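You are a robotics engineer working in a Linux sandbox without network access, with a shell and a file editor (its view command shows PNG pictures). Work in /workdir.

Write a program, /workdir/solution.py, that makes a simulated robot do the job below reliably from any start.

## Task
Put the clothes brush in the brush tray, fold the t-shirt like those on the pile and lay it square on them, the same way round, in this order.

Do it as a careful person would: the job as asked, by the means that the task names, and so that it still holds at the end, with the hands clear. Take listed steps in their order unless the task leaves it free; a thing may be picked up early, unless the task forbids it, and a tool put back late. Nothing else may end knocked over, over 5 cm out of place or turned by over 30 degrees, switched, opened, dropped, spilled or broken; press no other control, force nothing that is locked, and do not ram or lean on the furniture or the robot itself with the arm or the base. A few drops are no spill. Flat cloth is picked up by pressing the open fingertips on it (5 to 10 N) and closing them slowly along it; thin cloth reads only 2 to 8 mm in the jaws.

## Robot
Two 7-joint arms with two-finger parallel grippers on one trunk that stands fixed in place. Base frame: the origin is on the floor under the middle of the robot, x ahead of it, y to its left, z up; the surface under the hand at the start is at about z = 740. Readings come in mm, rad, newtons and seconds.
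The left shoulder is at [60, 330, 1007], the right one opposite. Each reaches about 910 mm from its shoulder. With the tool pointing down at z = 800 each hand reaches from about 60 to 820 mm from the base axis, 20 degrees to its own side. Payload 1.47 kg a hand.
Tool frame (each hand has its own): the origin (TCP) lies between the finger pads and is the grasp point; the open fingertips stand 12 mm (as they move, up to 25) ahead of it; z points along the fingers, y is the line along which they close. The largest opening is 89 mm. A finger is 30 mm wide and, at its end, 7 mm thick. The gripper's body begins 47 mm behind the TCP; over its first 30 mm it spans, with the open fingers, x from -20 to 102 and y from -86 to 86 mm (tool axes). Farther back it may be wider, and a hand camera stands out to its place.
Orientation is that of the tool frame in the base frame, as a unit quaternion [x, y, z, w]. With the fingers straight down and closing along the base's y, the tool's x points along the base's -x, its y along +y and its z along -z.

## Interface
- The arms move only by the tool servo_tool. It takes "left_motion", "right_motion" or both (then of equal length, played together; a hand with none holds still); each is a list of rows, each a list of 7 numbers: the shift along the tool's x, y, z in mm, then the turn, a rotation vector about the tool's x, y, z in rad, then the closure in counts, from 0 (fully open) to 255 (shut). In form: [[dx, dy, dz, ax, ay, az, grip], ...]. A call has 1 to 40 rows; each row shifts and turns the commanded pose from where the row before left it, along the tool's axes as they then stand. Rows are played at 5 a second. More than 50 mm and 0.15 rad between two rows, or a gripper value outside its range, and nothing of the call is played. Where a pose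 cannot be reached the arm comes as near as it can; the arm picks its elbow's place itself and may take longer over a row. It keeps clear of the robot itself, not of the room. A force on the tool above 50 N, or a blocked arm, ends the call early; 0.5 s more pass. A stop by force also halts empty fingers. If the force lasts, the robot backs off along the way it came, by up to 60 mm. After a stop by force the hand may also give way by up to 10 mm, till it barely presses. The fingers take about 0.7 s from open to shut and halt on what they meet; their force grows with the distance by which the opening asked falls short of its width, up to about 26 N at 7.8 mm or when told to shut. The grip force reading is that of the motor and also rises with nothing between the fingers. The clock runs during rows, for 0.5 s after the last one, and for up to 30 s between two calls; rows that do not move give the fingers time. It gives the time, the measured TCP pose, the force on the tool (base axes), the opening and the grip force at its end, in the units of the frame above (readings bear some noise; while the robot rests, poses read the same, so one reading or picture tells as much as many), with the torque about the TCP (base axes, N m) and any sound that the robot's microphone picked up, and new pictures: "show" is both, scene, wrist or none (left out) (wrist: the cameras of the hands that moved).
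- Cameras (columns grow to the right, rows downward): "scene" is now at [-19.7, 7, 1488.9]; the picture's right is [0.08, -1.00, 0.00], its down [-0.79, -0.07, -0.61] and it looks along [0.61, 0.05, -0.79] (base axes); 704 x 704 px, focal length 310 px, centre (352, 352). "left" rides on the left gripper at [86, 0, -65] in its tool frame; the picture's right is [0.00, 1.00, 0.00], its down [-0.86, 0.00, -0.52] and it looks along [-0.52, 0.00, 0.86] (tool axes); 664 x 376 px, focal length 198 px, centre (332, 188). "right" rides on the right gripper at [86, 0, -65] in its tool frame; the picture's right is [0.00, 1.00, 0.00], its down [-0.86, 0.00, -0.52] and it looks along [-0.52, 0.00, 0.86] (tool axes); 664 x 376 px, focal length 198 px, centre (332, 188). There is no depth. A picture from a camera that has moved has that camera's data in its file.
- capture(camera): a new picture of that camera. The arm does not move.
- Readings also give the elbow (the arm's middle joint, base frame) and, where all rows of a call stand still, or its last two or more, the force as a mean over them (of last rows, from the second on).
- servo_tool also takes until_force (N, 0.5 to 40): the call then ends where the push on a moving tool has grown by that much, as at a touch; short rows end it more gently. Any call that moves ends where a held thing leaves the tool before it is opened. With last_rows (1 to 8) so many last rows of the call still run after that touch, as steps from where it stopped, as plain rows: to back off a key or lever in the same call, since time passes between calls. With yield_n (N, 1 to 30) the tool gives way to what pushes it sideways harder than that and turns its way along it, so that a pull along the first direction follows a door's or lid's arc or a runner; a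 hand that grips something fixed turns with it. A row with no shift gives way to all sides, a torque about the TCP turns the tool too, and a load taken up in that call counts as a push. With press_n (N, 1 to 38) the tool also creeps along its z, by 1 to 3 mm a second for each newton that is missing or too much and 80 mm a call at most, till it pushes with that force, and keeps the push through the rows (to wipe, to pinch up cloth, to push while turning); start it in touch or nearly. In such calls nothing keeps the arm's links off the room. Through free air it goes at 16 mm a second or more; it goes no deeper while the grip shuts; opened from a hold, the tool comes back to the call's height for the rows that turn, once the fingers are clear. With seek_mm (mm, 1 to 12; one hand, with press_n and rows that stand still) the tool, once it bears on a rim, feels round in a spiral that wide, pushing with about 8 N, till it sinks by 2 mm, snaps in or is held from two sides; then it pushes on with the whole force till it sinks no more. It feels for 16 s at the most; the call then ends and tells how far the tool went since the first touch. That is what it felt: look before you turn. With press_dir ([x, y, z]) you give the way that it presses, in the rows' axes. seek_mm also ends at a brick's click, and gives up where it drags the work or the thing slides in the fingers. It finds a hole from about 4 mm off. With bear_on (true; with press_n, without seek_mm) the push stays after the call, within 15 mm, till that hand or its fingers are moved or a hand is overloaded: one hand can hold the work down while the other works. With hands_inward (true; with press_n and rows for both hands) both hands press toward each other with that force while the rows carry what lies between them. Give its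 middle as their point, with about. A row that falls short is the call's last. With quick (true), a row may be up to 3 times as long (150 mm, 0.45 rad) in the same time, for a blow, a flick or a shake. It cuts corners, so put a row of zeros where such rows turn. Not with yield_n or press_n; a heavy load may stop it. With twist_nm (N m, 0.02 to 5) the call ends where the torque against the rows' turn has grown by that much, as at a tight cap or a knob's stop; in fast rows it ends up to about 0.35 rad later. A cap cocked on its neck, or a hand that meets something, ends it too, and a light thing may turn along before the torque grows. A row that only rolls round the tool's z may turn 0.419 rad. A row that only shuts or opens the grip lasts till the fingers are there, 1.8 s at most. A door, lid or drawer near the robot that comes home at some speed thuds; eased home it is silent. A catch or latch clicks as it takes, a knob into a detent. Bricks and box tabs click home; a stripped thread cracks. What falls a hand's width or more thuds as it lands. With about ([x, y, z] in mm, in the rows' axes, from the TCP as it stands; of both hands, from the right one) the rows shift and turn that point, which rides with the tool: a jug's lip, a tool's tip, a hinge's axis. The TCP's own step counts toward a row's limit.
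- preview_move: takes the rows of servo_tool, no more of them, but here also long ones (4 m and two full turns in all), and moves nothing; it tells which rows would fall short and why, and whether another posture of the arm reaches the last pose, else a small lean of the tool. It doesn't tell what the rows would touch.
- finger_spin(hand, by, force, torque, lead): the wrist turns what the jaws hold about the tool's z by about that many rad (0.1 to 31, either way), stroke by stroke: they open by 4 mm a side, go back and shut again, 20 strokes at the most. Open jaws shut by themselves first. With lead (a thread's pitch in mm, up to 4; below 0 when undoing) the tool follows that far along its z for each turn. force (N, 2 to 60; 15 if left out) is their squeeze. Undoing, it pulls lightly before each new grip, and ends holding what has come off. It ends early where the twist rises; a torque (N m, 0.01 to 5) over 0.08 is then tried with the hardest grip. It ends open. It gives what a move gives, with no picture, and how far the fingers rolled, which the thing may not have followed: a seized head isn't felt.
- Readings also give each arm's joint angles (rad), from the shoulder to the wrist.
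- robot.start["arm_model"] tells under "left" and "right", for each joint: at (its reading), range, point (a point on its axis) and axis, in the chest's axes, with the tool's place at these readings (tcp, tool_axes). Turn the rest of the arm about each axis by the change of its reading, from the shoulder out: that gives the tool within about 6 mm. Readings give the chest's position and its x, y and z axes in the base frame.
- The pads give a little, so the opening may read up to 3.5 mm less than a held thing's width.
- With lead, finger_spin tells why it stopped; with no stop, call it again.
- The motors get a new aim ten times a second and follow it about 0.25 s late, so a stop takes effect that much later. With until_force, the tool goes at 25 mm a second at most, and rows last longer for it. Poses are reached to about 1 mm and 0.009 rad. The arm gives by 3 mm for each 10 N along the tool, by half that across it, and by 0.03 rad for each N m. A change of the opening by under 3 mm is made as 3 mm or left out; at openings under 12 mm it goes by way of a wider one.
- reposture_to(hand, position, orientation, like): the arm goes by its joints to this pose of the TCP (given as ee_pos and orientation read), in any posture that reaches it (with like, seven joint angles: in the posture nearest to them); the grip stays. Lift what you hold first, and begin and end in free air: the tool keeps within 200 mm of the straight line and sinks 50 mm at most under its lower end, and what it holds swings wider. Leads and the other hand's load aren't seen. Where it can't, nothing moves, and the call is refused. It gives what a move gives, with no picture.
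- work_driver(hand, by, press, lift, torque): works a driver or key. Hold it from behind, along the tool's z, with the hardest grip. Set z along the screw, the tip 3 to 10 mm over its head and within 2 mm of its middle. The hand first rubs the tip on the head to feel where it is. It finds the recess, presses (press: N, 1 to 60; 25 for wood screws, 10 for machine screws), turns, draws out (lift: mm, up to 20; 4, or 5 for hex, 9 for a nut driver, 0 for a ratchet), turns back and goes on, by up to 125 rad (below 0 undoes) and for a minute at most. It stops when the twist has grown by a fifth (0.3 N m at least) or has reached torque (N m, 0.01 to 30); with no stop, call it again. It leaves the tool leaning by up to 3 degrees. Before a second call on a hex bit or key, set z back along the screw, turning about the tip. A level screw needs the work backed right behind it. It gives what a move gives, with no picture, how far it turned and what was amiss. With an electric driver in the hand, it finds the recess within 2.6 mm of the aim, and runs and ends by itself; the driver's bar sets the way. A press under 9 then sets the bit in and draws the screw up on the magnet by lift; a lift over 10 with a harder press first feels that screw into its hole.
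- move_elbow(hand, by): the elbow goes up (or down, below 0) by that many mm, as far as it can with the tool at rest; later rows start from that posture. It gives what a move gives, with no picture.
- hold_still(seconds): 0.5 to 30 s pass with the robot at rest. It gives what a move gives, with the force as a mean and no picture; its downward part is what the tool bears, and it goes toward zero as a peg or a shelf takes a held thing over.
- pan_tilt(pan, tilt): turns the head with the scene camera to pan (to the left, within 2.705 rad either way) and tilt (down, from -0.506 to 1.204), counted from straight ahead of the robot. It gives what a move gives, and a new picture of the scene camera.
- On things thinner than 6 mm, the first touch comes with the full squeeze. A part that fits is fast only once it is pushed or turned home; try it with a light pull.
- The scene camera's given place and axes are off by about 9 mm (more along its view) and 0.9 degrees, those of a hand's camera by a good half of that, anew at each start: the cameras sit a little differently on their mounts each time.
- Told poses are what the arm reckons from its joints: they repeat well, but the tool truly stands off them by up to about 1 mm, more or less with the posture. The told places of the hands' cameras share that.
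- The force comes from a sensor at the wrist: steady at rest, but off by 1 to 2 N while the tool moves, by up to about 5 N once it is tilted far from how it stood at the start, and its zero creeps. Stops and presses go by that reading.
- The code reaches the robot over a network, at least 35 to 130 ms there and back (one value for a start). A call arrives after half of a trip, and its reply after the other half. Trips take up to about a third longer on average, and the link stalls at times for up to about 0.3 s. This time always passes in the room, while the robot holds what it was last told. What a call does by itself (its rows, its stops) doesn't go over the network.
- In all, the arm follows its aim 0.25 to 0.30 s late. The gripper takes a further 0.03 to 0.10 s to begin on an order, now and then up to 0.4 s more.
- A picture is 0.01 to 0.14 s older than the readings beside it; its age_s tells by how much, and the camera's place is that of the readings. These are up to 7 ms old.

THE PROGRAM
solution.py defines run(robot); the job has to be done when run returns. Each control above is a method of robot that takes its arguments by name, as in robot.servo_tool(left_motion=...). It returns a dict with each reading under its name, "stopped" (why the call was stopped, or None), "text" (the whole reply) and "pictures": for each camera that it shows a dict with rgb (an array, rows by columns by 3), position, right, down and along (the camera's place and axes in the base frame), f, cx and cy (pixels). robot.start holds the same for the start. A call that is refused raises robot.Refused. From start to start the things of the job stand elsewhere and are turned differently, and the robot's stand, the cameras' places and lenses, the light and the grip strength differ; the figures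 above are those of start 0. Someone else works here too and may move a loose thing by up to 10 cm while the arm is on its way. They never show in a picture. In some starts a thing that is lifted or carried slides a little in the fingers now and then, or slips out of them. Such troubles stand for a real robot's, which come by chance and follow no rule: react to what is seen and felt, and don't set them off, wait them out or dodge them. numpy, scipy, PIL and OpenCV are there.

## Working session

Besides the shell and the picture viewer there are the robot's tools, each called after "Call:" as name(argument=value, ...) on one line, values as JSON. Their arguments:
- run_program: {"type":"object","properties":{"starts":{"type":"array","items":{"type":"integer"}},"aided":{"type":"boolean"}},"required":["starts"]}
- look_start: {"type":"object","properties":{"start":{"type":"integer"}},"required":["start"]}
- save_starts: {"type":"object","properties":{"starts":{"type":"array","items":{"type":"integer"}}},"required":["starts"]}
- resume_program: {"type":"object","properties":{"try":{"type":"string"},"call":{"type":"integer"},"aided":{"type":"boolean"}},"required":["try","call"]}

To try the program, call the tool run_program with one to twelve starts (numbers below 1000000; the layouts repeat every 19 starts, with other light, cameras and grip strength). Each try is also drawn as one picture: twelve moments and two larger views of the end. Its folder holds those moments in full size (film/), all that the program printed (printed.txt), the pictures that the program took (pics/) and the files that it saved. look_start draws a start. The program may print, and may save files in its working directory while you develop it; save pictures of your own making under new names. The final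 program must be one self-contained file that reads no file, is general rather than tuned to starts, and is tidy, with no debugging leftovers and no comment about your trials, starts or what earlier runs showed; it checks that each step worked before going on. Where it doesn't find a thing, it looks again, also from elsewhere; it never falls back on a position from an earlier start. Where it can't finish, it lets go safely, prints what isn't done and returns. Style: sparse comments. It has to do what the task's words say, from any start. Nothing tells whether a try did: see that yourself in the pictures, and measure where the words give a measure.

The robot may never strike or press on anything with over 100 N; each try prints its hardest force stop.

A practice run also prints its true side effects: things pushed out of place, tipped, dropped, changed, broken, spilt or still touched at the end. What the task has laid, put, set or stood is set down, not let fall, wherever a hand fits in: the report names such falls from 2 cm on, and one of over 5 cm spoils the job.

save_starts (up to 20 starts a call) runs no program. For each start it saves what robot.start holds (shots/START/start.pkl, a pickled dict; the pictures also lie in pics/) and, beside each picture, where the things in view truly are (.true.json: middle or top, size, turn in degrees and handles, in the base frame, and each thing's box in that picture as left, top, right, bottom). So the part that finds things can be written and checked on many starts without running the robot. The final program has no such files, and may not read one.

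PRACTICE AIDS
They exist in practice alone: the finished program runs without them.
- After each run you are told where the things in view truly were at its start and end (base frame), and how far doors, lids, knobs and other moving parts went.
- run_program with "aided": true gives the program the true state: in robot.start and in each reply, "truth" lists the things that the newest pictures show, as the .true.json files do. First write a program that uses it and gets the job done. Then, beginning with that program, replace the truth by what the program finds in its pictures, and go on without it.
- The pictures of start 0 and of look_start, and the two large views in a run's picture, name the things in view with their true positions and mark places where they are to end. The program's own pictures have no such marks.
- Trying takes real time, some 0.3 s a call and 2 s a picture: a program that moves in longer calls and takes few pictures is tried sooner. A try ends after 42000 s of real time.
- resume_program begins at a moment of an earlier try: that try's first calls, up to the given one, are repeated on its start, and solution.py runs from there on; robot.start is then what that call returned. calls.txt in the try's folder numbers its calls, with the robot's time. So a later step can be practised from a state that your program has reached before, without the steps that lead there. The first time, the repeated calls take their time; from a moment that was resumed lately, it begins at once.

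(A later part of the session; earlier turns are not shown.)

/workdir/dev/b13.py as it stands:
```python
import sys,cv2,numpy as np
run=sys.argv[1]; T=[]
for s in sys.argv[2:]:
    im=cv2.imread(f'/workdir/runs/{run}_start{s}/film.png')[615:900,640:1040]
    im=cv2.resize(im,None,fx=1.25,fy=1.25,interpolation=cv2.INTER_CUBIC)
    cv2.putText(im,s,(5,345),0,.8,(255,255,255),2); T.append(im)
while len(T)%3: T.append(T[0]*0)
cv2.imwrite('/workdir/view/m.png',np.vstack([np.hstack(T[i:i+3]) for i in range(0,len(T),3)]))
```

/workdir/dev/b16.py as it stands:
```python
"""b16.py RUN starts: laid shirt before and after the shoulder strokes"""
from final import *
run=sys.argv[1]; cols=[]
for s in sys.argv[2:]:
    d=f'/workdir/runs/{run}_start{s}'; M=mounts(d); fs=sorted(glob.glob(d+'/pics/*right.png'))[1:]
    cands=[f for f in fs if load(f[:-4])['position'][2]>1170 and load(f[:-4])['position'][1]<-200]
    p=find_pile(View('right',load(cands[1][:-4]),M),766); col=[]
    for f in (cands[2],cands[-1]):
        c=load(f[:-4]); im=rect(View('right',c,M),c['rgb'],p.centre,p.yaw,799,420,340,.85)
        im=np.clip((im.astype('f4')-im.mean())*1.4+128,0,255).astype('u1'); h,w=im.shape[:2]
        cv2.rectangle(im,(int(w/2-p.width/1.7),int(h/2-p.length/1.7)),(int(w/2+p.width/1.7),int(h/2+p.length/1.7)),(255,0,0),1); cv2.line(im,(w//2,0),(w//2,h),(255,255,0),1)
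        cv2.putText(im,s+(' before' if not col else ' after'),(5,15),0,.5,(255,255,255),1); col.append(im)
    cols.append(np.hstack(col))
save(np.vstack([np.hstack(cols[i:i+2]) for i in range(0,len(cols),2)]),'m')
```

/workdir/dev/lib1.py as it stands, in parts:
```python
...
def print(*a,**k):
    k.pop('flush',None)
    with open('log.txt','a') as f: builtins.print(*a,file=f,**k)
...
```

Call:
run_program(starts=[260,261,262,263,264,265,266,267,268,269,270,271], aided=false)

```text
start 260: the program ran to its end; ended at 278 s after 166 calls; force stops 0; side effects: none; picture: runs/030_start260/film.png
truly, at the start (base frame, mm): clothes brush middle [338.0, 502.0, 756.0], turned 176.0 degrees; brush tray top [708.0, -484.0, 744.0], turned -84.0 degrees; blue t-shirt middle [565.0, 70.0, 742.0], its own corners (two of the hem, then the upper outer ends) [[198.0, -179.0, 742.0], [198.0, 319.0, 742.0], [748.0, 432.0, 741.0], [747.0, -292.0, 741.0]], the middle of its top edge [878.0, 70.0, 742.0], 100% lying open; folded blue t-shirt middle [391.0, -422.0, 769.0], turned -89.0 degrees; folded blue t-shirt middle [397.0, -418.0, 749.0], turned -91.0 degrees
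truly, at the end (base frame, mm): clothes brush middle [711.0, -484.0, 760.0], turned 97.0 degrees; brush tray top [708.0, -484.0, 744.0], turned -84.0 degrees; blue t-shirt middle [375.0, -424.0, 793.0], its own corners (two of the hem, then the upper outer ends) [[510.0, -342.0, 782.0], [510.0, -472.0, 789.0], [444.0, -399.0, 785.0], [470.0, -445.0, 793.0]], the middle of its top edge [571.0, -433.0, 781.0], 28% lying open; folded blue t-shirt middle [391.0, -422.0, 769.0], turned -89.0 degrees; folded blue t-shirt middle [397.0, -418.0, 749.0], turned -91.0 degrees
Edges beyond those of the pile (collar, fold, left, right): 10, 4, -10, -3 mm
Over the size of the pile (mean length, width): 11, -15 mm; sticking out: 5 mm
Done: the brush is in the tray and the folded shirt lies on the pile.

start 261: the program ran to its end; ended at 276 s after 164 calls; force stops 0; side effects: none; picture: runs/030_start261/film.png
truly, at the start (base frame, mm): clothes brush middle [353.0, 587.0, 756.0], turned 2.0 degrees; brush tray top [742.0, -323.0, 744.0], turned -114.0 degrees; blue t-shirt middle [565.0, 220.0, 742.0], its own corners (two of the hem, then the upper outer ends) [[198.0, -29.0, 742.0], [198.0, 469.0, 742.0], [748.0, 582.0, 741.0], [747.0, -142.0, 741.0]], the middle of its top edge [878.0, 220.0, 742.0], 100% lying open; folded blue t-shirt middle [388.0, -267.0, 769.0], turned -89.0 degrees; folded blue t-shirt middle [393.0, -264.0, 749.0], turned -92.0 degrees
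truly, at the end (base frame, mm): clothes brush middle [744.0, -324.0, 760.0], turned -114.0 degrees; brush tray top [742.0, -323.0, 744.0], turned -114.0 degrees; blue t-shirt middle [372.0, -270.0, 794.0], its own corners (two of the hem, then the upper outer ends) [[480.0, -183.0, 787.0], [485.0, -346.0, 791.0], [467.0, -265.0, 783.0], [464.0, -279.0, 789.0]], the middle of its top edge [574.0, -276.0, 782.0], 30% lying open; folded blue t-shirt middle [388.0, -267.0, 769.0], turned -89.0 degrees; folded blue t-shirt middle [393.0, -264.0, 749.0], turned -92.0 degrees
Edges beyond those of the pile (collar, fold, left, right): 12, 10, -2, 4 mm
Over the size of the pile (mean length, width): 16, -2 mm; sticking out: 7 mm
Done: the brush is in the tray and the folded shirt lies on the pile.

start 262: the program ran to its end; ended at 278 s after 163 calls; force stops 0; side effects: none; picture: runs/030_start262/film.png
truly, at the start (base frame, mm): clothes brush middle [480.0, 621.0, 756.0], turned -11.0 degrees; brush tray top [695.0, -362.0, 744.0], turned -77.0 degrees; blue t-shirt middle [565.0, 170.0, 742.0], its own corners (two of the hem, then the upper outer ends) [[198.0, -79.0, 742.0], [198.0, 419.0, 742.0], [748.0, 532.0, 741.0], [747.0, -192.0, 741.0]], the middle of its top edge [878.0, 170.0, 742.0], 100% lying open; folded blue t-shirt middle [391.0, -322.0, 769.0], turned -89.0 degrees; folded blue t-shirt middle [397.0, -318.0, 749.0], turned -91.0 degrees
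truly, at the end (base frame, mm): clothes brush middle [694.0, -361.0, 760.0], turned -79.0 degrees; brush tray top [695.0, -362.0, 744.0], turned -77.0 degrees; blue t-shirt middle [375.0, -321.0, 793.0], its own corners (two of the hem, then the upper outer ends) [[477.0, -275.0, 788.0], [500.0, -378.0, 785.0], [448.0, -285.0, 800.0], [471.0, -335.0, 812.0]], the middle of its top edge [569.0, -324.0, 781.0], 29% lying open; folded blue t-shirt middle [391.0, -322.0, 769.0], turned -89.0 degrees; folded blue t-shirt middle [397.0, -318.0, 749.0], turned -91.0 degrees
Edges beyond those of the pile (collar, fold, left, right): 6, 6, -4, -5 mm
Over the size of the pile (mean length, width): 10, -7 mm; sticking out: 11 mm
Done: the brush is in the tray and the folded shirt lies on the pile.

start 263: the program ran to its end; ended at 266 s after 158 calls; force stops 0; side effects: none; picture: runs/030_start263/film.png
truly, at the start (base frame, mm): clothes brush middle [539.0, 575.0, 756.0], turned 21.0 degrees; brush tray top [721.0, -397.0, 744.0], turned -83.0 degrees; blue t-shirt middle [565.0, 170.0, 742.0], its own corners (two of the hem, then the upper outer ends) [[198.0, -79.0, 742.0], [198.0, 419.0, 742.0], [748.0, 532.0, 741.0], [747.0, -192.0, 741.0]], the middle of its top edge [878.0, 170.0, 742.0], 100% lying open; folded blue t-shirt middle [391.0, -322.0, 769.0], turned -89.0 degrees; folded blue t-shirt middle [397.0, -318.0, 749.0], turned -91.0 degrees
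truly, at the end (base frame, mm): clothes brush middle [723.0, -398.0, 760.0], turned -83.0 degrees; brush tray top [721.0, -397.0, 744.0], turned -83.0 degrees; blue t-shirt middle [376.0, -329.0, 794.0], its own corners (two of the hem, then the upper outer ends) [[479.0, -276.0, 785.0], [496.0, -371.0, 788.0], [447.0, -303.0, 785.0], [478.0, -343.0, 794.0]], the middle of its top edge [572.0, -340.0, 782.0], 30% lying open; folded blue t-shirt middle [391.0, -322.0, 769.0], turned -89.0 degrees; folded blue t-shirt middle [397.0, -318.0, 749.0], turned -91.0 degrees
Edges beyond those of the pile (collar, fold, left, right): 11, 9, -6, 7 mm
Over the size of the pile (mean length, width): 15, -2 mm; sticking out: 7 mm
Done: the brush is in the tray and the folded shirt lies on the pile.

start 264: the program ran to its end; ended at 273 s after 163 calls; force stops 0; side effects: none; picture: runs/030_start264/film.png
truly, at the start (base frame, mm): clothes brush middle [458.0, 537.0, 756.0], turned 20.0 degrees; brush tray top [685.0, -402.0, 744.0], turned -81.0 degrees; blue t-shirt middle [565.0, 170.0, 742.0], its own corners (two of the hem, then the upper outer ends) [[198.0, -79.0, 742.0], [198.0, 419.0, 742.0], [748.0, 532.0, 741.0], [747.0, -192.0, 741.0]], the middle of its top edge [878.0, 170.0, 742.0], 100% lying open; folded blue t-shirt middle [391.0, -322.0, 769.0], turned -89.0 degrees; folded blue t-shirt middle [397.0, -318.0, 749.0], turned -91.0 degrees
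truly, at the end (base frame, mm): clothes brush middle [687.0, -402.0, 760.0], turned -82.0 degrees; brush tray top [685.0, -402.0, 744.0], turned -81.0 degrees; blue t-shirt middle [382.0, -322.0, 794.0], its own corners (two of the hem, then the upper outer ends) [[498.0, -245.0, 791.0], [512.0, -381.0, 789.0], [462.0, -284.0, 793.0], [488.0, -338.0, 801.0]], the middle of its top edge [568.0, -323.0, 781.0], 29% lying open; folded blue t-shirt middle [391.0, -322.0, 769.0], turned -89.0 degrees; folded blue t-shirt middle [397.0, -318.0, 749.0], turned -91.0 degrees
Edges beyond those of the pile (collar, fold, left, right): 1, 2, -2, -3 mm
Over the size of the pile (mean length, width): 6, -3 mm; sticking out: 8 mm
Done: the brush is in the tray and the folded shirt lies on the pile.

start 265: the program ran to its end; ended at 292 s after 175 calls; force stops 0; side effects: none; picture: runs/030_start265/film.png
truly, at the start (base frame, mm): clothes brush middle [453.0, 628.0, 756.0], turned -3.0 degrees; brush tray top [717.0, -444.0, 744.0], turned -107.0 degrees; blue t-shirt middle [565.0, 120.0, 742.0], its own corners (two of the hem, then the upper outer ends) [[198.0, -129.0, 742.0], [198.0, 369.0, 742.0], [748.0, 482.0, 741.0], [747.0, -242.0, 741.0]], the middle of its top edge [878.0, 120.0, 742.0], 100% lying open; folded blue t-shirt middle [394.0, -387.0, 769.0], turned -88.0 degrees; folded blue t-shirt middle [398.0, -382.0, 749.0], turned -90.0 degrees
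truly, at the end (base frame, mm): clothes brush middle [721.0, -443.0, 760.0], turned -107.0 degrees; brush tray top [717.0, -444.0, 744.0], turned -107.0 degrees; blue t-shirt middle [382.0, -389.0, 795.0], its own corners (two of the hem, then the upper outer ends) [[501.0, -315.0, 786.0], [502.0, -434.0, 788.0], [443.0, -356.0, 793.0], [487.0, -393.0, 793.0]], the middle of its top edge [583.0, -393.0, 780.0], 29% lying open; folded blue t-shirt middle [394.0, -387.0, 769.0], turned -87.0 degrees; folded blue t-shirt middle [398.0, -382.0, 749.0], turned -90.0 degrees
Edges beyond those of the pile (collar, fold, left, right): 4, 0, -7, -2 mm
Over the size of the pile (mean length, width): 13, -7 mm; sticking out: 6 mm
Done: the brush is in the tray and the folded shirt lies on the pile.

start 266: the program ran to its end; ended at 258 s after 153 calls; force stops 0; side effects: none; picture: runs/030_start266/film.png
truly, at the start (base frame, mm): clothes brush middle [340.0, 405.0, 756.0], turned -20.0 degrees; brush tray top [703.0, -500.0, 744.0], turned -79.0 degrees; blue t-shirt middle [565.0, 70.0, 742.0], its own corners (two of the hem, then the upper outer ends) [[198.0, -179.0, 742.0], [198.0, 319.0, 742.0], [748.0, 432.0, 741.0], [747.0, -292.0, 741.0]], the middle of its top edge [878.0, 70.0, 742.0], 100% lying open; folded blue t-shirt middle [391.0, -422.0, 769.0], turned -89.0 degrees; folded blue t-shirt middle [397.0, -418.0, 749.0], turned -91.0 degrees
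truly, at the end (base frame, mm): clothes brush middle [704.0, -499.0, 760.0], turned -80.0 degrees; brush tray top [703.0, -500.0, 744.0], turned -79.0 degrees; blue t-shirt middle [378.0, -423.0, 794.0], its own corners (two of the hem, then the upper outer ends) [[487.0, -356.0, 791.0], [493.0, -487.0, 790.0], [464.0, -388.0, 797.0], [476.0, -444.0, 807.0]], the middle of its top edge [568.0, -419.0, 781.0], 29% lying open; folded blue t-shirt middle [391.0, -422.0, 769.0], turned -89.0 degrees; folded blue t-shirt middle [397.0, -418.0, 749.0], turned -91.0 degrees
Edges beyond those of the pile (collar, fold, left, right): 5, 10, -0, 0 mm
Over the size of the pile (mean length, width): 9, 3 mm; sticking out: 7 mm
Done: the brush is in the tray and the folded shirt lies on the pile.

start 267: the program ran to its end; ended at 261 s after 159 calls; force stops 0; side effects: none; picture: runs/030_start267/film.png
truly, at the start (base frame, mm): clothes brush middle [485.0, 525.0, 756.0], turned 12.0 degrees; brush tray top [700.0, -373.0, 744.0], turned -84.0 degrees; blue t-shirt middle [565.0, 120.0, 742.0], its own corners (two of the hem, then the upper outer ends) [[198.0, -129.0, 742.0], [198.0, 369.0, 742.0], [748.0, 482.0, 741.0], [747.0, -242.0, 741.0]], the middle of its top edge [878.0, 120.0, 742.0], 100% lying open; folded blue t-shirt middle [390.0, -369.0, 769.0], turned -89.0 degrees; folded blue t-shirt middle [396.0, -365.0, 749.0], turned -92.0 degrees
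truly, at the end (base frame, mm): clothes brush middle [704.0, -374.0, 760.0], turned -82.0 degrees; brush tray top [700.0, -373.0, 744.0], turned -84.0 degrees; blue t-shirt middle [379.0, -373.0, 793.0], its own corners (two of the hem, then the upper outer ends) [[496.0, -302.0, 788.0], [503.0, -435.0, 789.0], [459.0, -345.0, 789.0], [466.0, -414.0, 801.0]], the middle of its top edge [570.0, -377.0, 781.0], 29% lying open; folded blue t-shirt middle [390.0, -369.0, 769.0], turned -89.0 degrees; folded blue t-shirt middle [396.0, -365.0, 749.0], turned -92.0 degrees
Edges beyond those of the pile (collar, fold, left, right): -1, 2, -5, 0 mm
Over the size of the pile (mean length, width): 4, -3 mm; sticking out: 8 mm
Done: the brush is in the tray and the folded shirt lies on the pile.

start 268: the program ran to its end; ended at 250 s after 159 calls; force stops 0; side effects: none; picture: runs/030_start268/film.png
truly, at the start (base frame, mm): clothes brush middle [436.0, 474.0, 756.0], turned 0.0 degrees; brush tray top [743.0, -330.0, 744.0], turned -99.0 degrees; blue t-shirt middle [565.0, 170.0, 742.0], its own corners (two of the hem, then the upper outer ends) [[198.0, -79.0, 742.0], [198.0, 419.0, 742.0], [748.0, 532.0, 741.0], [747.0, -192.0, 741.0]], the middle of its top edge [878.0, 170.0, 742.0], 100% lying open; folded blue t-shirt middle [393.0, -332.0, 769.0], turned -87.0 degrees; folded blue t-shirt middle [397.0, -325.0, 749.0], turned -90.0 degrees
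truly, at the end (base frame, mm): clothes brush middle [746.0, -329.0, 760.0], turned -99.0 degrees; brush tray top [743.0, -330.0, 744.0], turned -99.0 degrees; blue t-shirt middle [384.0, -335.0, 795.0], its own corners (two of the hem, then the upper outer ends) [[503.0, -255.0, 783.0], [516.0, -404.0, 790.0], [454.0, -308.0, 787.0], [478.0, -340.0, 796.0]], the middle of its top edge [577.0, -330.0, 779.0], 29% lying open; folded blue t-shirt middle [393.0, -332.0, 769.0], turned -87.0 degrees; folded blue t-shirt middle [397.0, -325.0, 749.0], turned -90.0 degrees
Edges beyond those of the pile (collar, fold, left, right): 4, 1, -7, 2 mm
Over the size of the pile (mean length, width): 5, -4 mm; sticking out: 9 mm
Done: the brush is in the tray and the folded shirt lies on the pile.

start 269: the program ran to its end; ended at 269 s after 164 calls; force stops 0; side effects: none; picture: runs/030_start269/film.png
truly, at the start (base frame, mm): clothes brush middle [351.0, 616.0, 756.0], turned 147.0 degrees; brush tray top [742.0, -282.0, 744.0], turned -53.0 degrees; blue t-shirt middle [565.0, 220.0, 742.0], its own corners (two of the hem, then the upper outer ends) [[198.0, -29.0, 742.0], [198.0, 469.0, 742.0], [748.0, 582.0, 741.0], [747.0, -142.0, 741.0]], the middle of its top edge [878.0, 220.0, 742.0], 100% lying open; folded blue t-shirt middle [391.0, -272.0, 769.0], turned -89.0 degrees; folded blue t-shirt middle [397.0, -268.0, 749.0], turned -91.0 degrees
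truly, at the end (base frame, mm): clothes brush middle [743.0, -284.0, 760.0], turned 126.0 degrees; brush tray top [742.0, -282.0, 744.0], turned -53.0 degrees; blue t-shirt middle [379.0, -275.0, 794.0], its own corners (two of the hem, then the upper outer ends) [[485.0, -199.0, 788.0], [503.0, -343.0, 789.0], [432.0, -252.0, 801.0], [489.0, -262.0, 788.0]], the middle of its top edge [567.0, -278.0, 781.0], 28% lying open; folded blue t-shirt middle [392.0, -272.0, 769.0], turned -89.0 degrees; folded blue t-shirt middle [397.0, -268.0, 749.0], turned -91.0 degrees
Edges beyond those of the pile (collar, fold, left, right): 1, 3, -5, -4 mm
Over the size of the pile (mean length, width): 2, -8 mm; sticking out: 2 mm
Done: the brush is in the tray and the folded shirt lies on the pile.

start 270: the program ran to its end; ended at 284 s after 163 calls; force stops 0; side effects: none; picture: runs/030_start270/film.png
truly, at the start (base frame, mm): clothes brush middle [405.0, 485.0, 756.0], turned 151.0 degrees; brush tray top [740.0, -472.0, 744.0], turned -86.0 degrees; blue t-shirt middle [565.0, 70.0, 742.0], its own corners (two of the hem, then the upper outer ends) [[198.0, -179.0, 742.0], [198.0, 319.0, 742.0], [748.0, 432.0, 741.0], [747.0, -292.0, 741.0]], the middle of its top edge [878.0, 70.0, 742.0], 100% lying open; folded blue t-shirt middle [389.0, -421.0, 769.0], turned -90.0 degrees; folded blue t-shirt middle [394.0, -418.0, 749.0], turned -93.0 degrees
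truly, at the end (base frame, mm): clothes brush middle [742.0, -473.0, 760.0], turned 94.0 degrees; brush tray top [740.0, -472.0, 744.0], turned -86.0 degrees; blue t-shirt middle [371.0, -420.0, 793.0], its own corners (two of the hem, then the upper outer ends) [[477.0, -367.0, 789.0], [476.0, -474.0, 788.0], [460.0, -410.0, 784.0], [477.0, -432.0, 793.0]], the middle of its top edge [568.0, -430.0, 781.0], 29% lying open; folded blue t-shirt middle [389.0, -421.0, 769.0], turned -90.0 degrees; folded blue t-shirt middle [394.0, -418.0, 749.0], turned -93.0 degrees
Edges beyond those of the pile (collar, fold, left, right): 6, 9, -4, -4 mm
Over the size of the pile (mean length, width): 12, -6 mm; sticking out: 8 mm
Done: the brush is in the tray and the folded shirt lies on the pile.

start 271: the program ran to its end; ended at 262 s after 153 calls; force stops 0; side effects: none; picture: runs/030_start271/film.png
truly, at the start (base frame, mm): clothes brush middle [514.0, 483.0, 756.0], turned 21.0 degrees; brush tray top [689.0, -372.0, 744.0], turned -80.0 degrees; blue t-shirt middle [565.0, 170.0, 742.0], its own corners (two of the hem, then the upper outer ends) [[198.0, -79.0, 742.0], [198.0, 419.0, 742.0], [748.0, 532.0, 741.0], [747.0, -192.0, 741.0]], the middle of its top edge [878.0, 170.0, 742.0], 100% lying open; folded blue t-shirt middle [389.0, -340.0, 769.0], turned -89.0 degrees; folded blue t-shirt middle [395.0, -336.0, 749.0], turned -92.0 degrees
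truly, at the end (base frame, mm): clothes brush middle [693.0, -371.0, 760.0], turned -80.0 degrees; brush tray top [689.0, -372.0, 744.0], turned -80.0 degrees; blue t-shirt middle [375.0, -340.0, 794.0], its own corners (two of the hem, then the upper outer ends) [[491.0, -283.0, 790.0], [505.0, -415.0, 790.0], [449.0, -308.0, 783.0], [476.0, -359.0, 799.0]], the middle of its top edge [574.0, -326.0, 779.0], 29% lying open; folded blue t-shirt middle [389.0, -340.0, 769.0], turned -89.0 degrees; folded blue t-shirt middle [395.0, -336.0, 749.0], turned -92.0 degrees
Edges beyond those of the pile (collar, fold, left, right): 5, 10, -4, -6 mm
Over the size of the pile (mean length, width): 7, -4 mm; sticking out: 5 mm
Done: the brush is in the tray and the folded shirt lies on the pile.
```

```bash
cd /workdir/dev; python b16.py 030 260 261 262 263 264 265; cp ../view/m.png ../view/a.png; python b16.py 030 266 267 268 269 270 271; cp ../view/m.png ../view/b.png; cd ..; python dev/b13.py 030 260 261 262 263 264 265 266 267 268 269 270 271
for s in $(seq 260 271); do echo -n "$s: "; ls runs/030_start$s/pics | grep png | sed 's/.*_//;s/\(.\).*/\1/' | tr -d '\n'; echo; done
```

```text
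260: lrslrlrsssllllssrrrrrssssrsrlslrsslrlssssrsrlrrrrrrss
261: lrslrlrssslllssrrrrrssssrsrlslrsslrlssssrsrlrrrrrrss
262: lrslrlrssslllssrrrrrssssrsrlslrsslrlssssrsrlrrrrrss
263: lrslrlrssslllssrrrrrssssrsrlslrsslrlssssrsrlrrrrrss
264: lrslrlrssslllssrrrrrssssrsrlslrsslrlssssrsrlrrrrrss
265: lrslrlrssslllssrrrssrrrrrssssrsrlslrsslrlssssrsrlrrrrrss
266: lrslrlrssslllssrrrrrssssrsrlslrsslrlssssrsrlrrrrss
267: lrslrlrssslllssrrrrrssssrsrlslrsslrlssssrsrlrrrrrss
268: lrslrlrssslllssrrrrrssssrsrlslrsslrlssssrsrlrrrrrss
269: lrslrlrssslllssrrrrrssssrsrlslrsslrlssssrsrlrrrrrrss
270: lrslrlrssslllssrrrrrssssrsrlslrsslrlssssrsrlrrrrrss
271: lrslrlrssslllssrrrrrssssrsrlslrsslrlssssrsrlrrrrss
```

View /workdir/view/a.png

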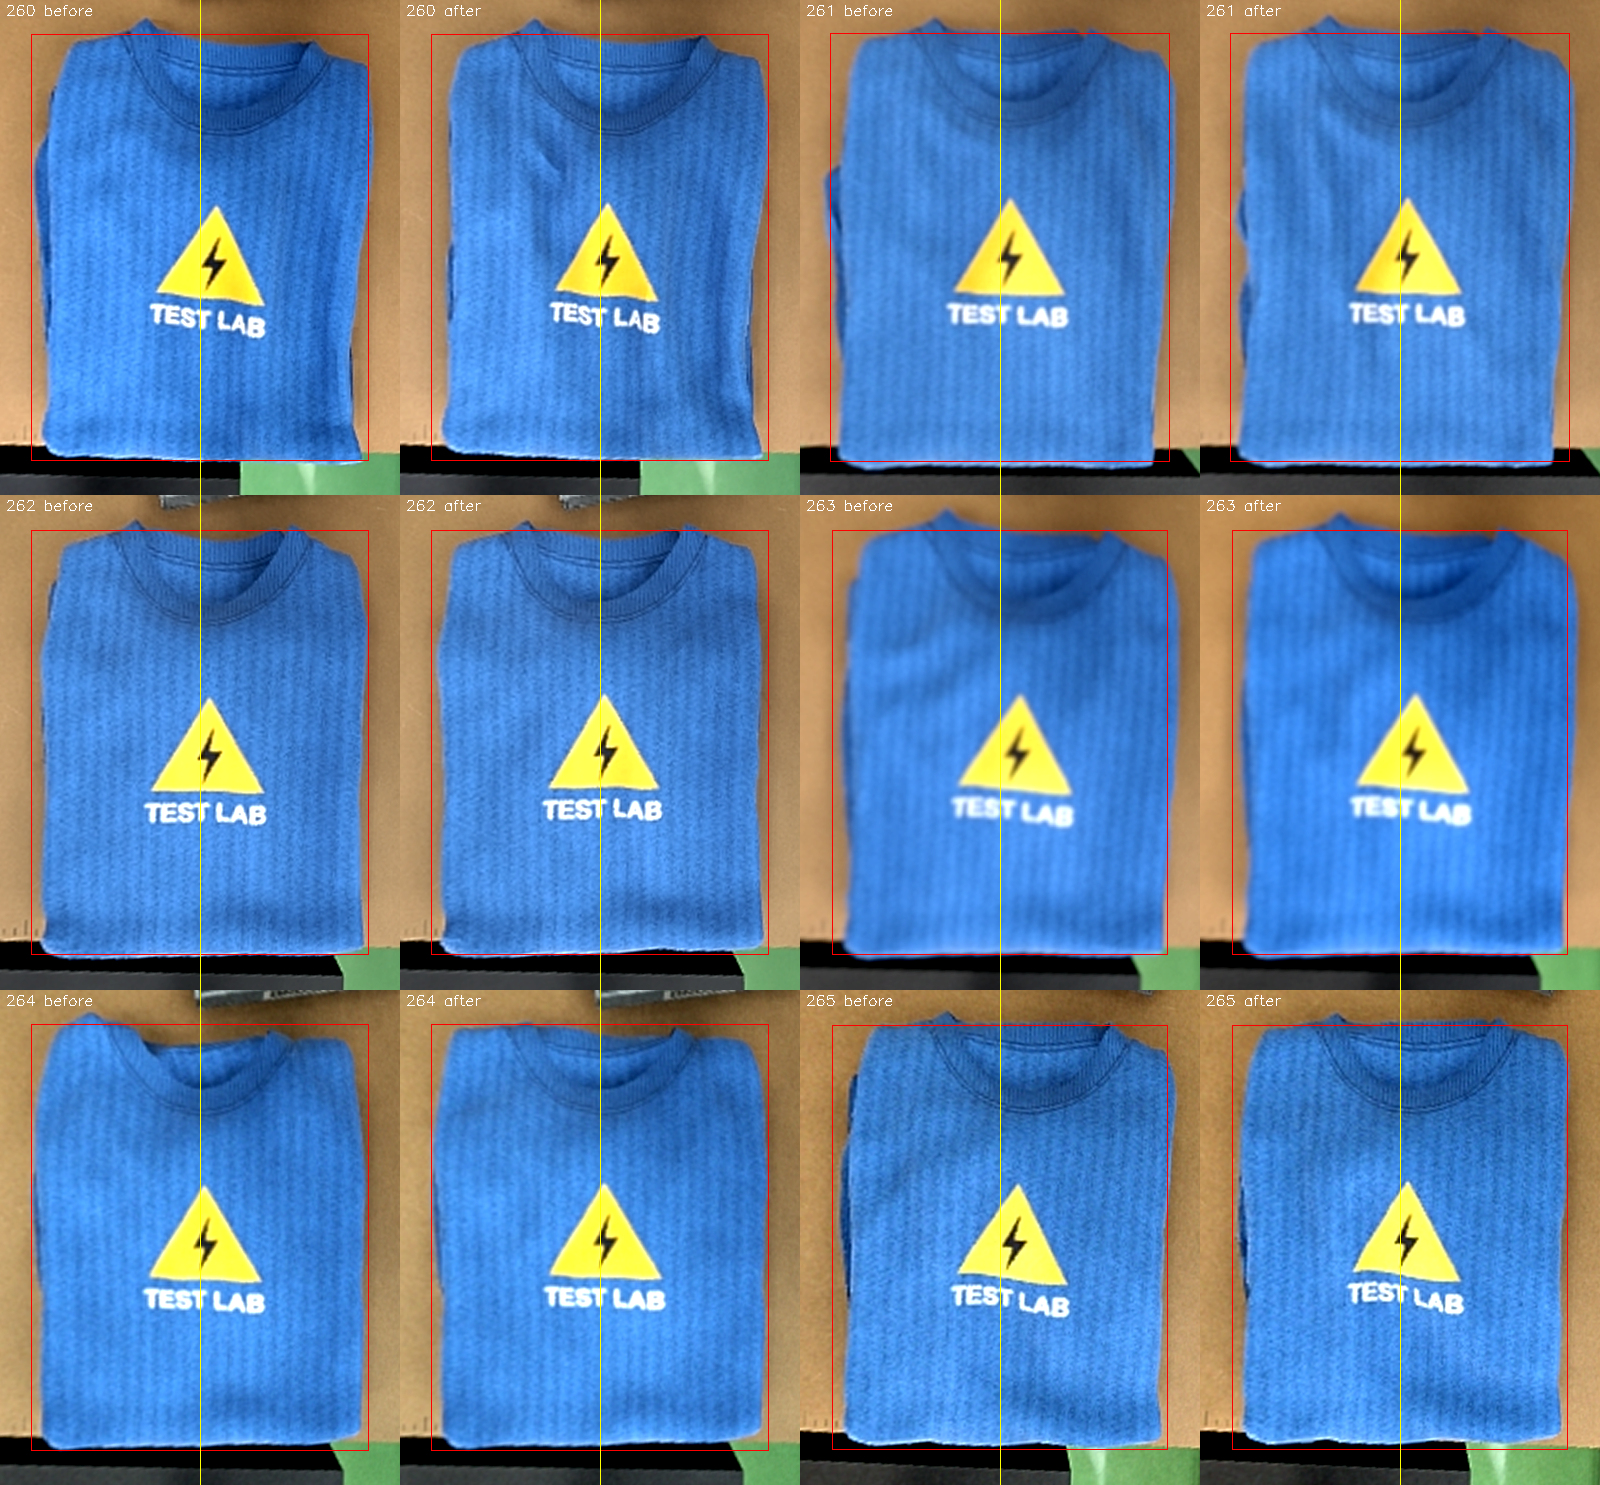

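View /workdir/view/b.png

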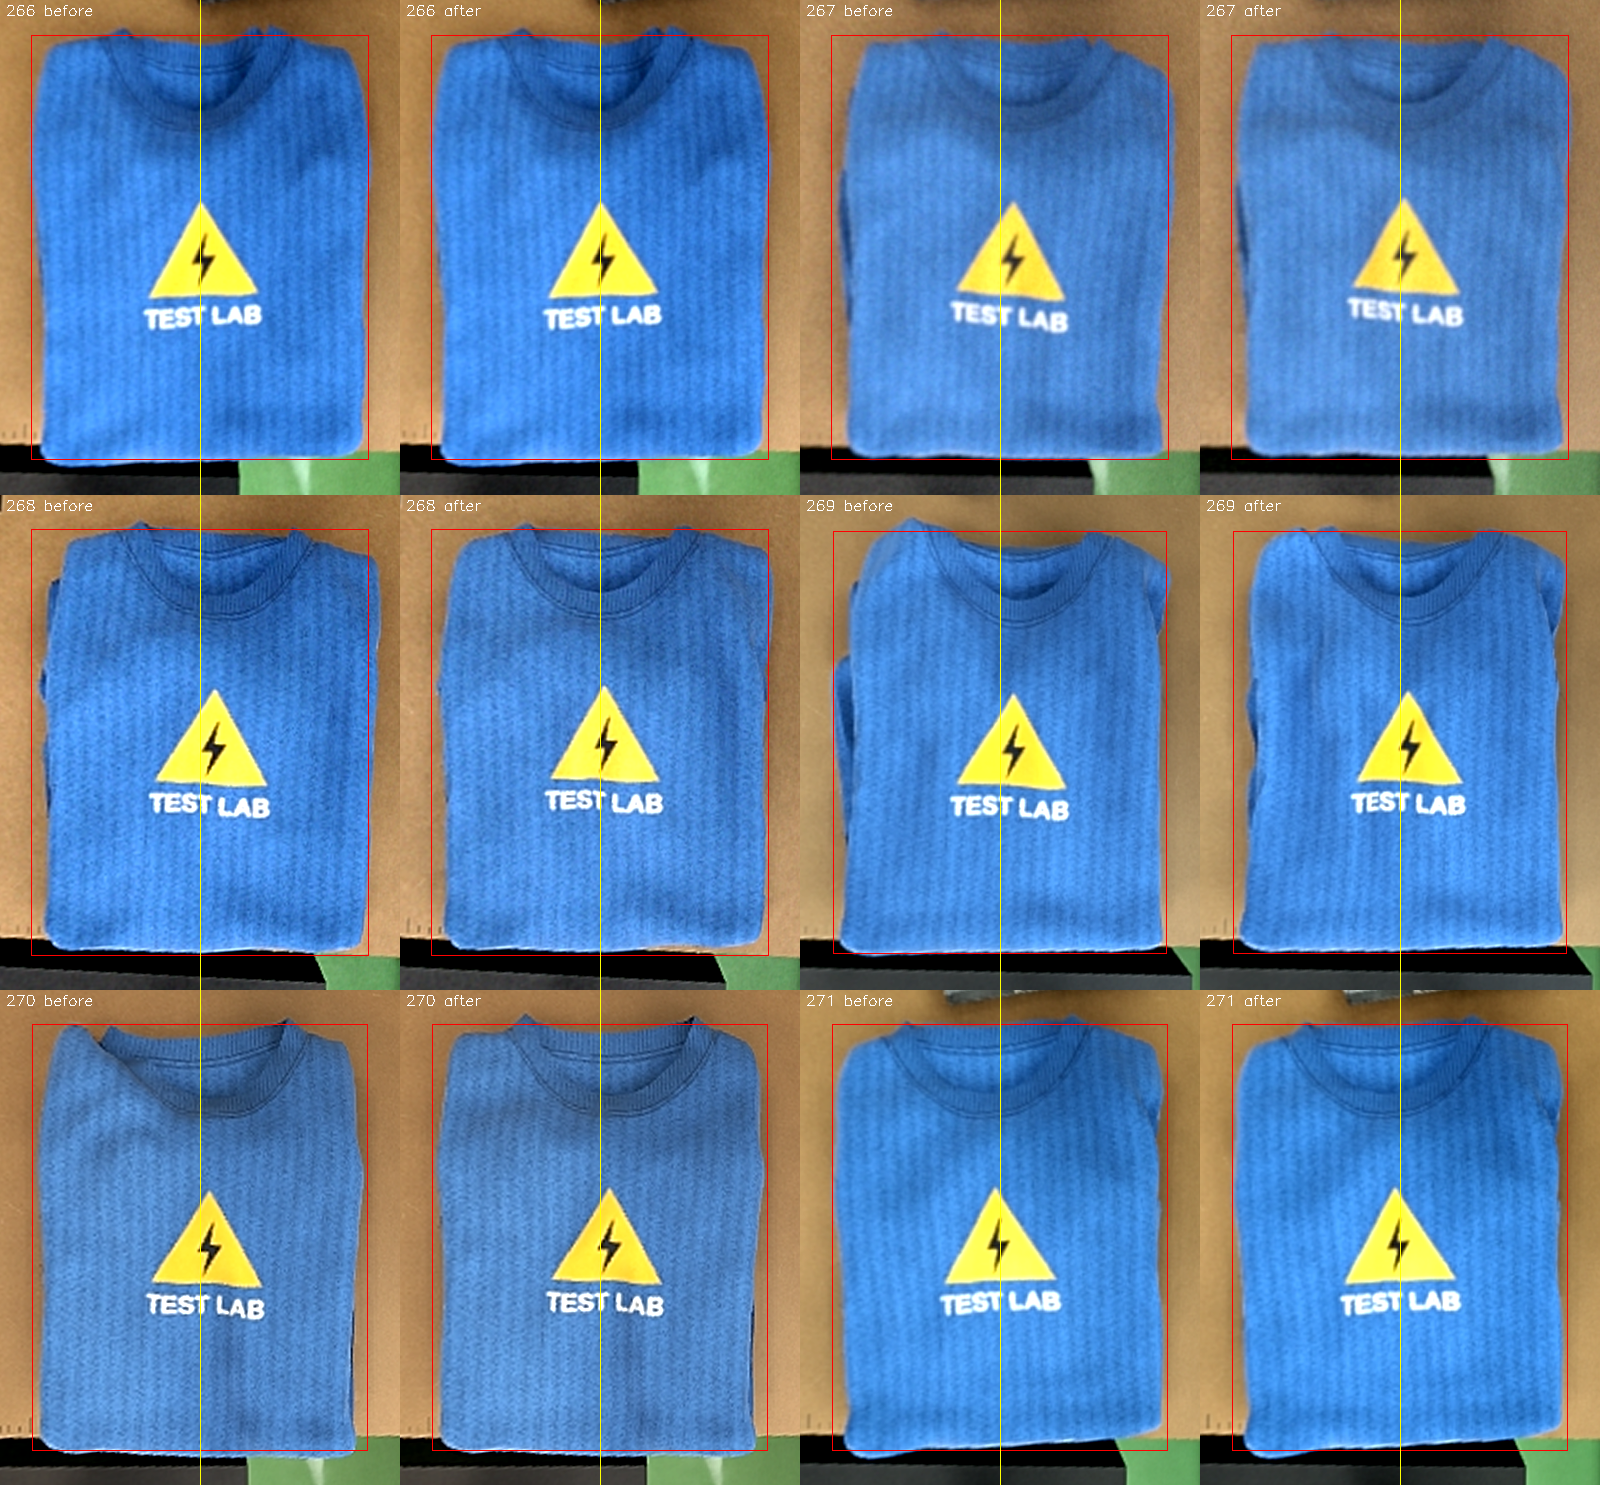

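View /workdir/view/m.png

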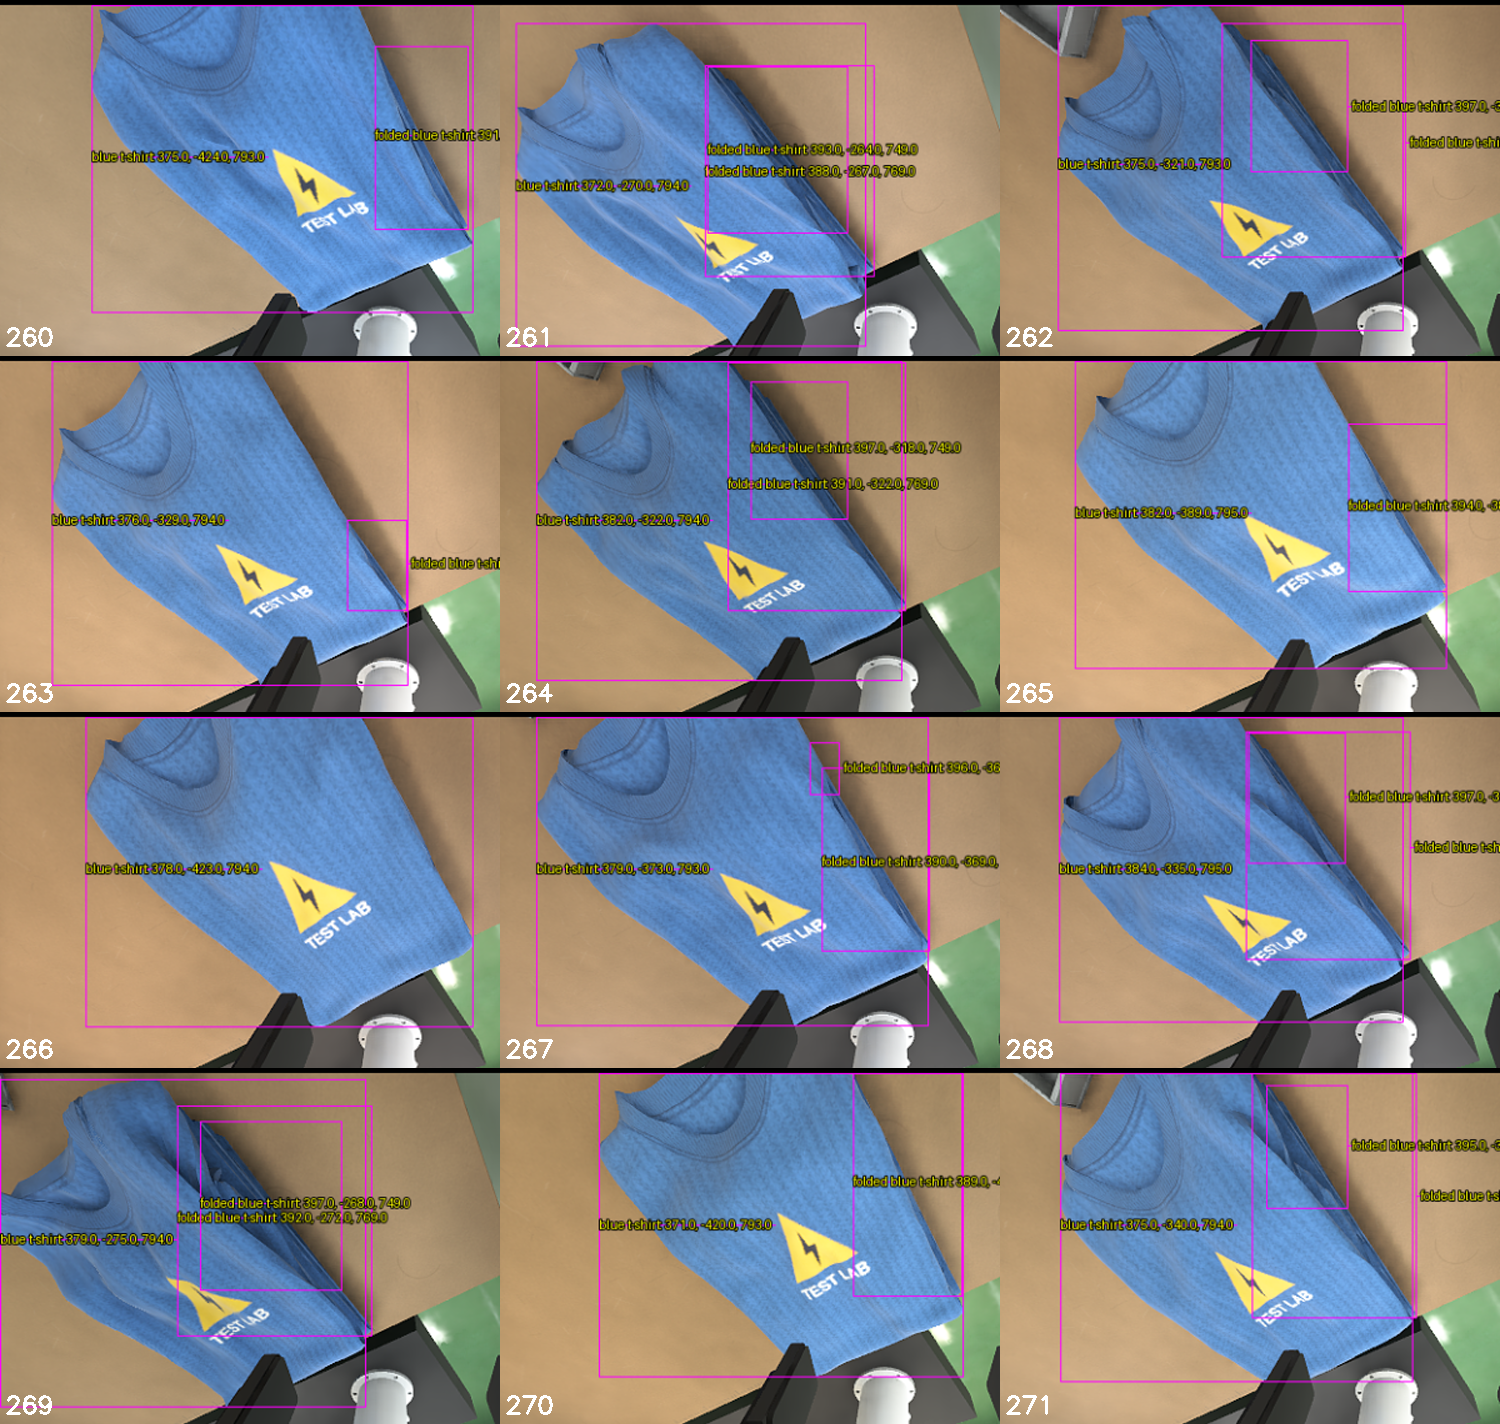

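```bash
cd /workdir; awk 'NR>=36 && NR<=60 {printf "%s:%s%s ", $1, $2, ($4=="capture"?"c":"")}' runs/030_start265/calls.txt; echo; md5sum solution.py runs/030_start265/solution.py; grep -nE 'open\(|pickle|truth|imwrite|log\(|TODO|sleep' solution.py; python -m pyflakes solution.py 2>&1 | head -3; python - <<'E'
import cv2,glob,numpy as np
fs=sorted(glob.glob('/workdir/runs/030_start265/pics/*.png'))
a=[cv2.resize(cv2.imread(f)[130:330,280:560],(526,376),interpolation=cv2.INTER_CUBIC) for f in (fs[15-1],fs[19],fs[26])]
cv2.imwrite('/workdir/view/m.png',np.hstack(a)); print([f.split('/')[-1] for f in (fs[14],fs[19],fs[26])])
E
```

```text
36:49.8c 37:50.8 38:53.3 39:55.1 40:55.2c 41:57.0 42:58.9 43:60.0 44:63.8 45:63.9c 46:65.7 47:65.8c 48:66.8 49:71.1 50:71.3c 51:73.5 52:73.7c 53:74.8 54:77.1 55:78.3 56:78.4c 57:83.5 58:83.6c 59:83.7c 60:85.0 
e2e9687ebb618c4a18d3ea6ef100777e  solution.py
e2e9687ebb618c4a18d3ea6ef100777e  runs/030_start265/solution.py
python3.13: No module named pyflakes
['036_scene.png', '055_scene.png', '080_scene.png']
```

View /workdir/view/m.png

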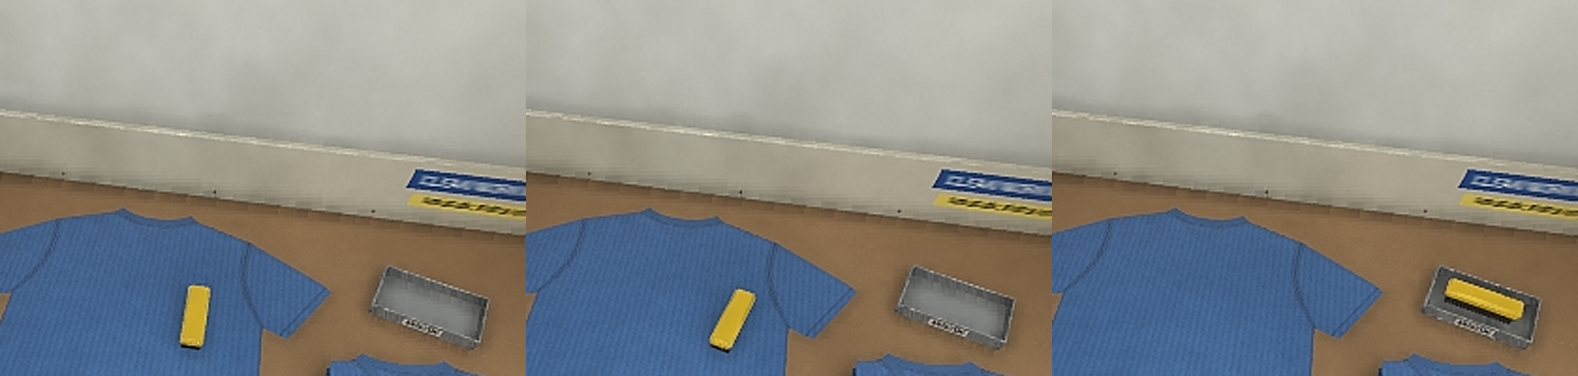

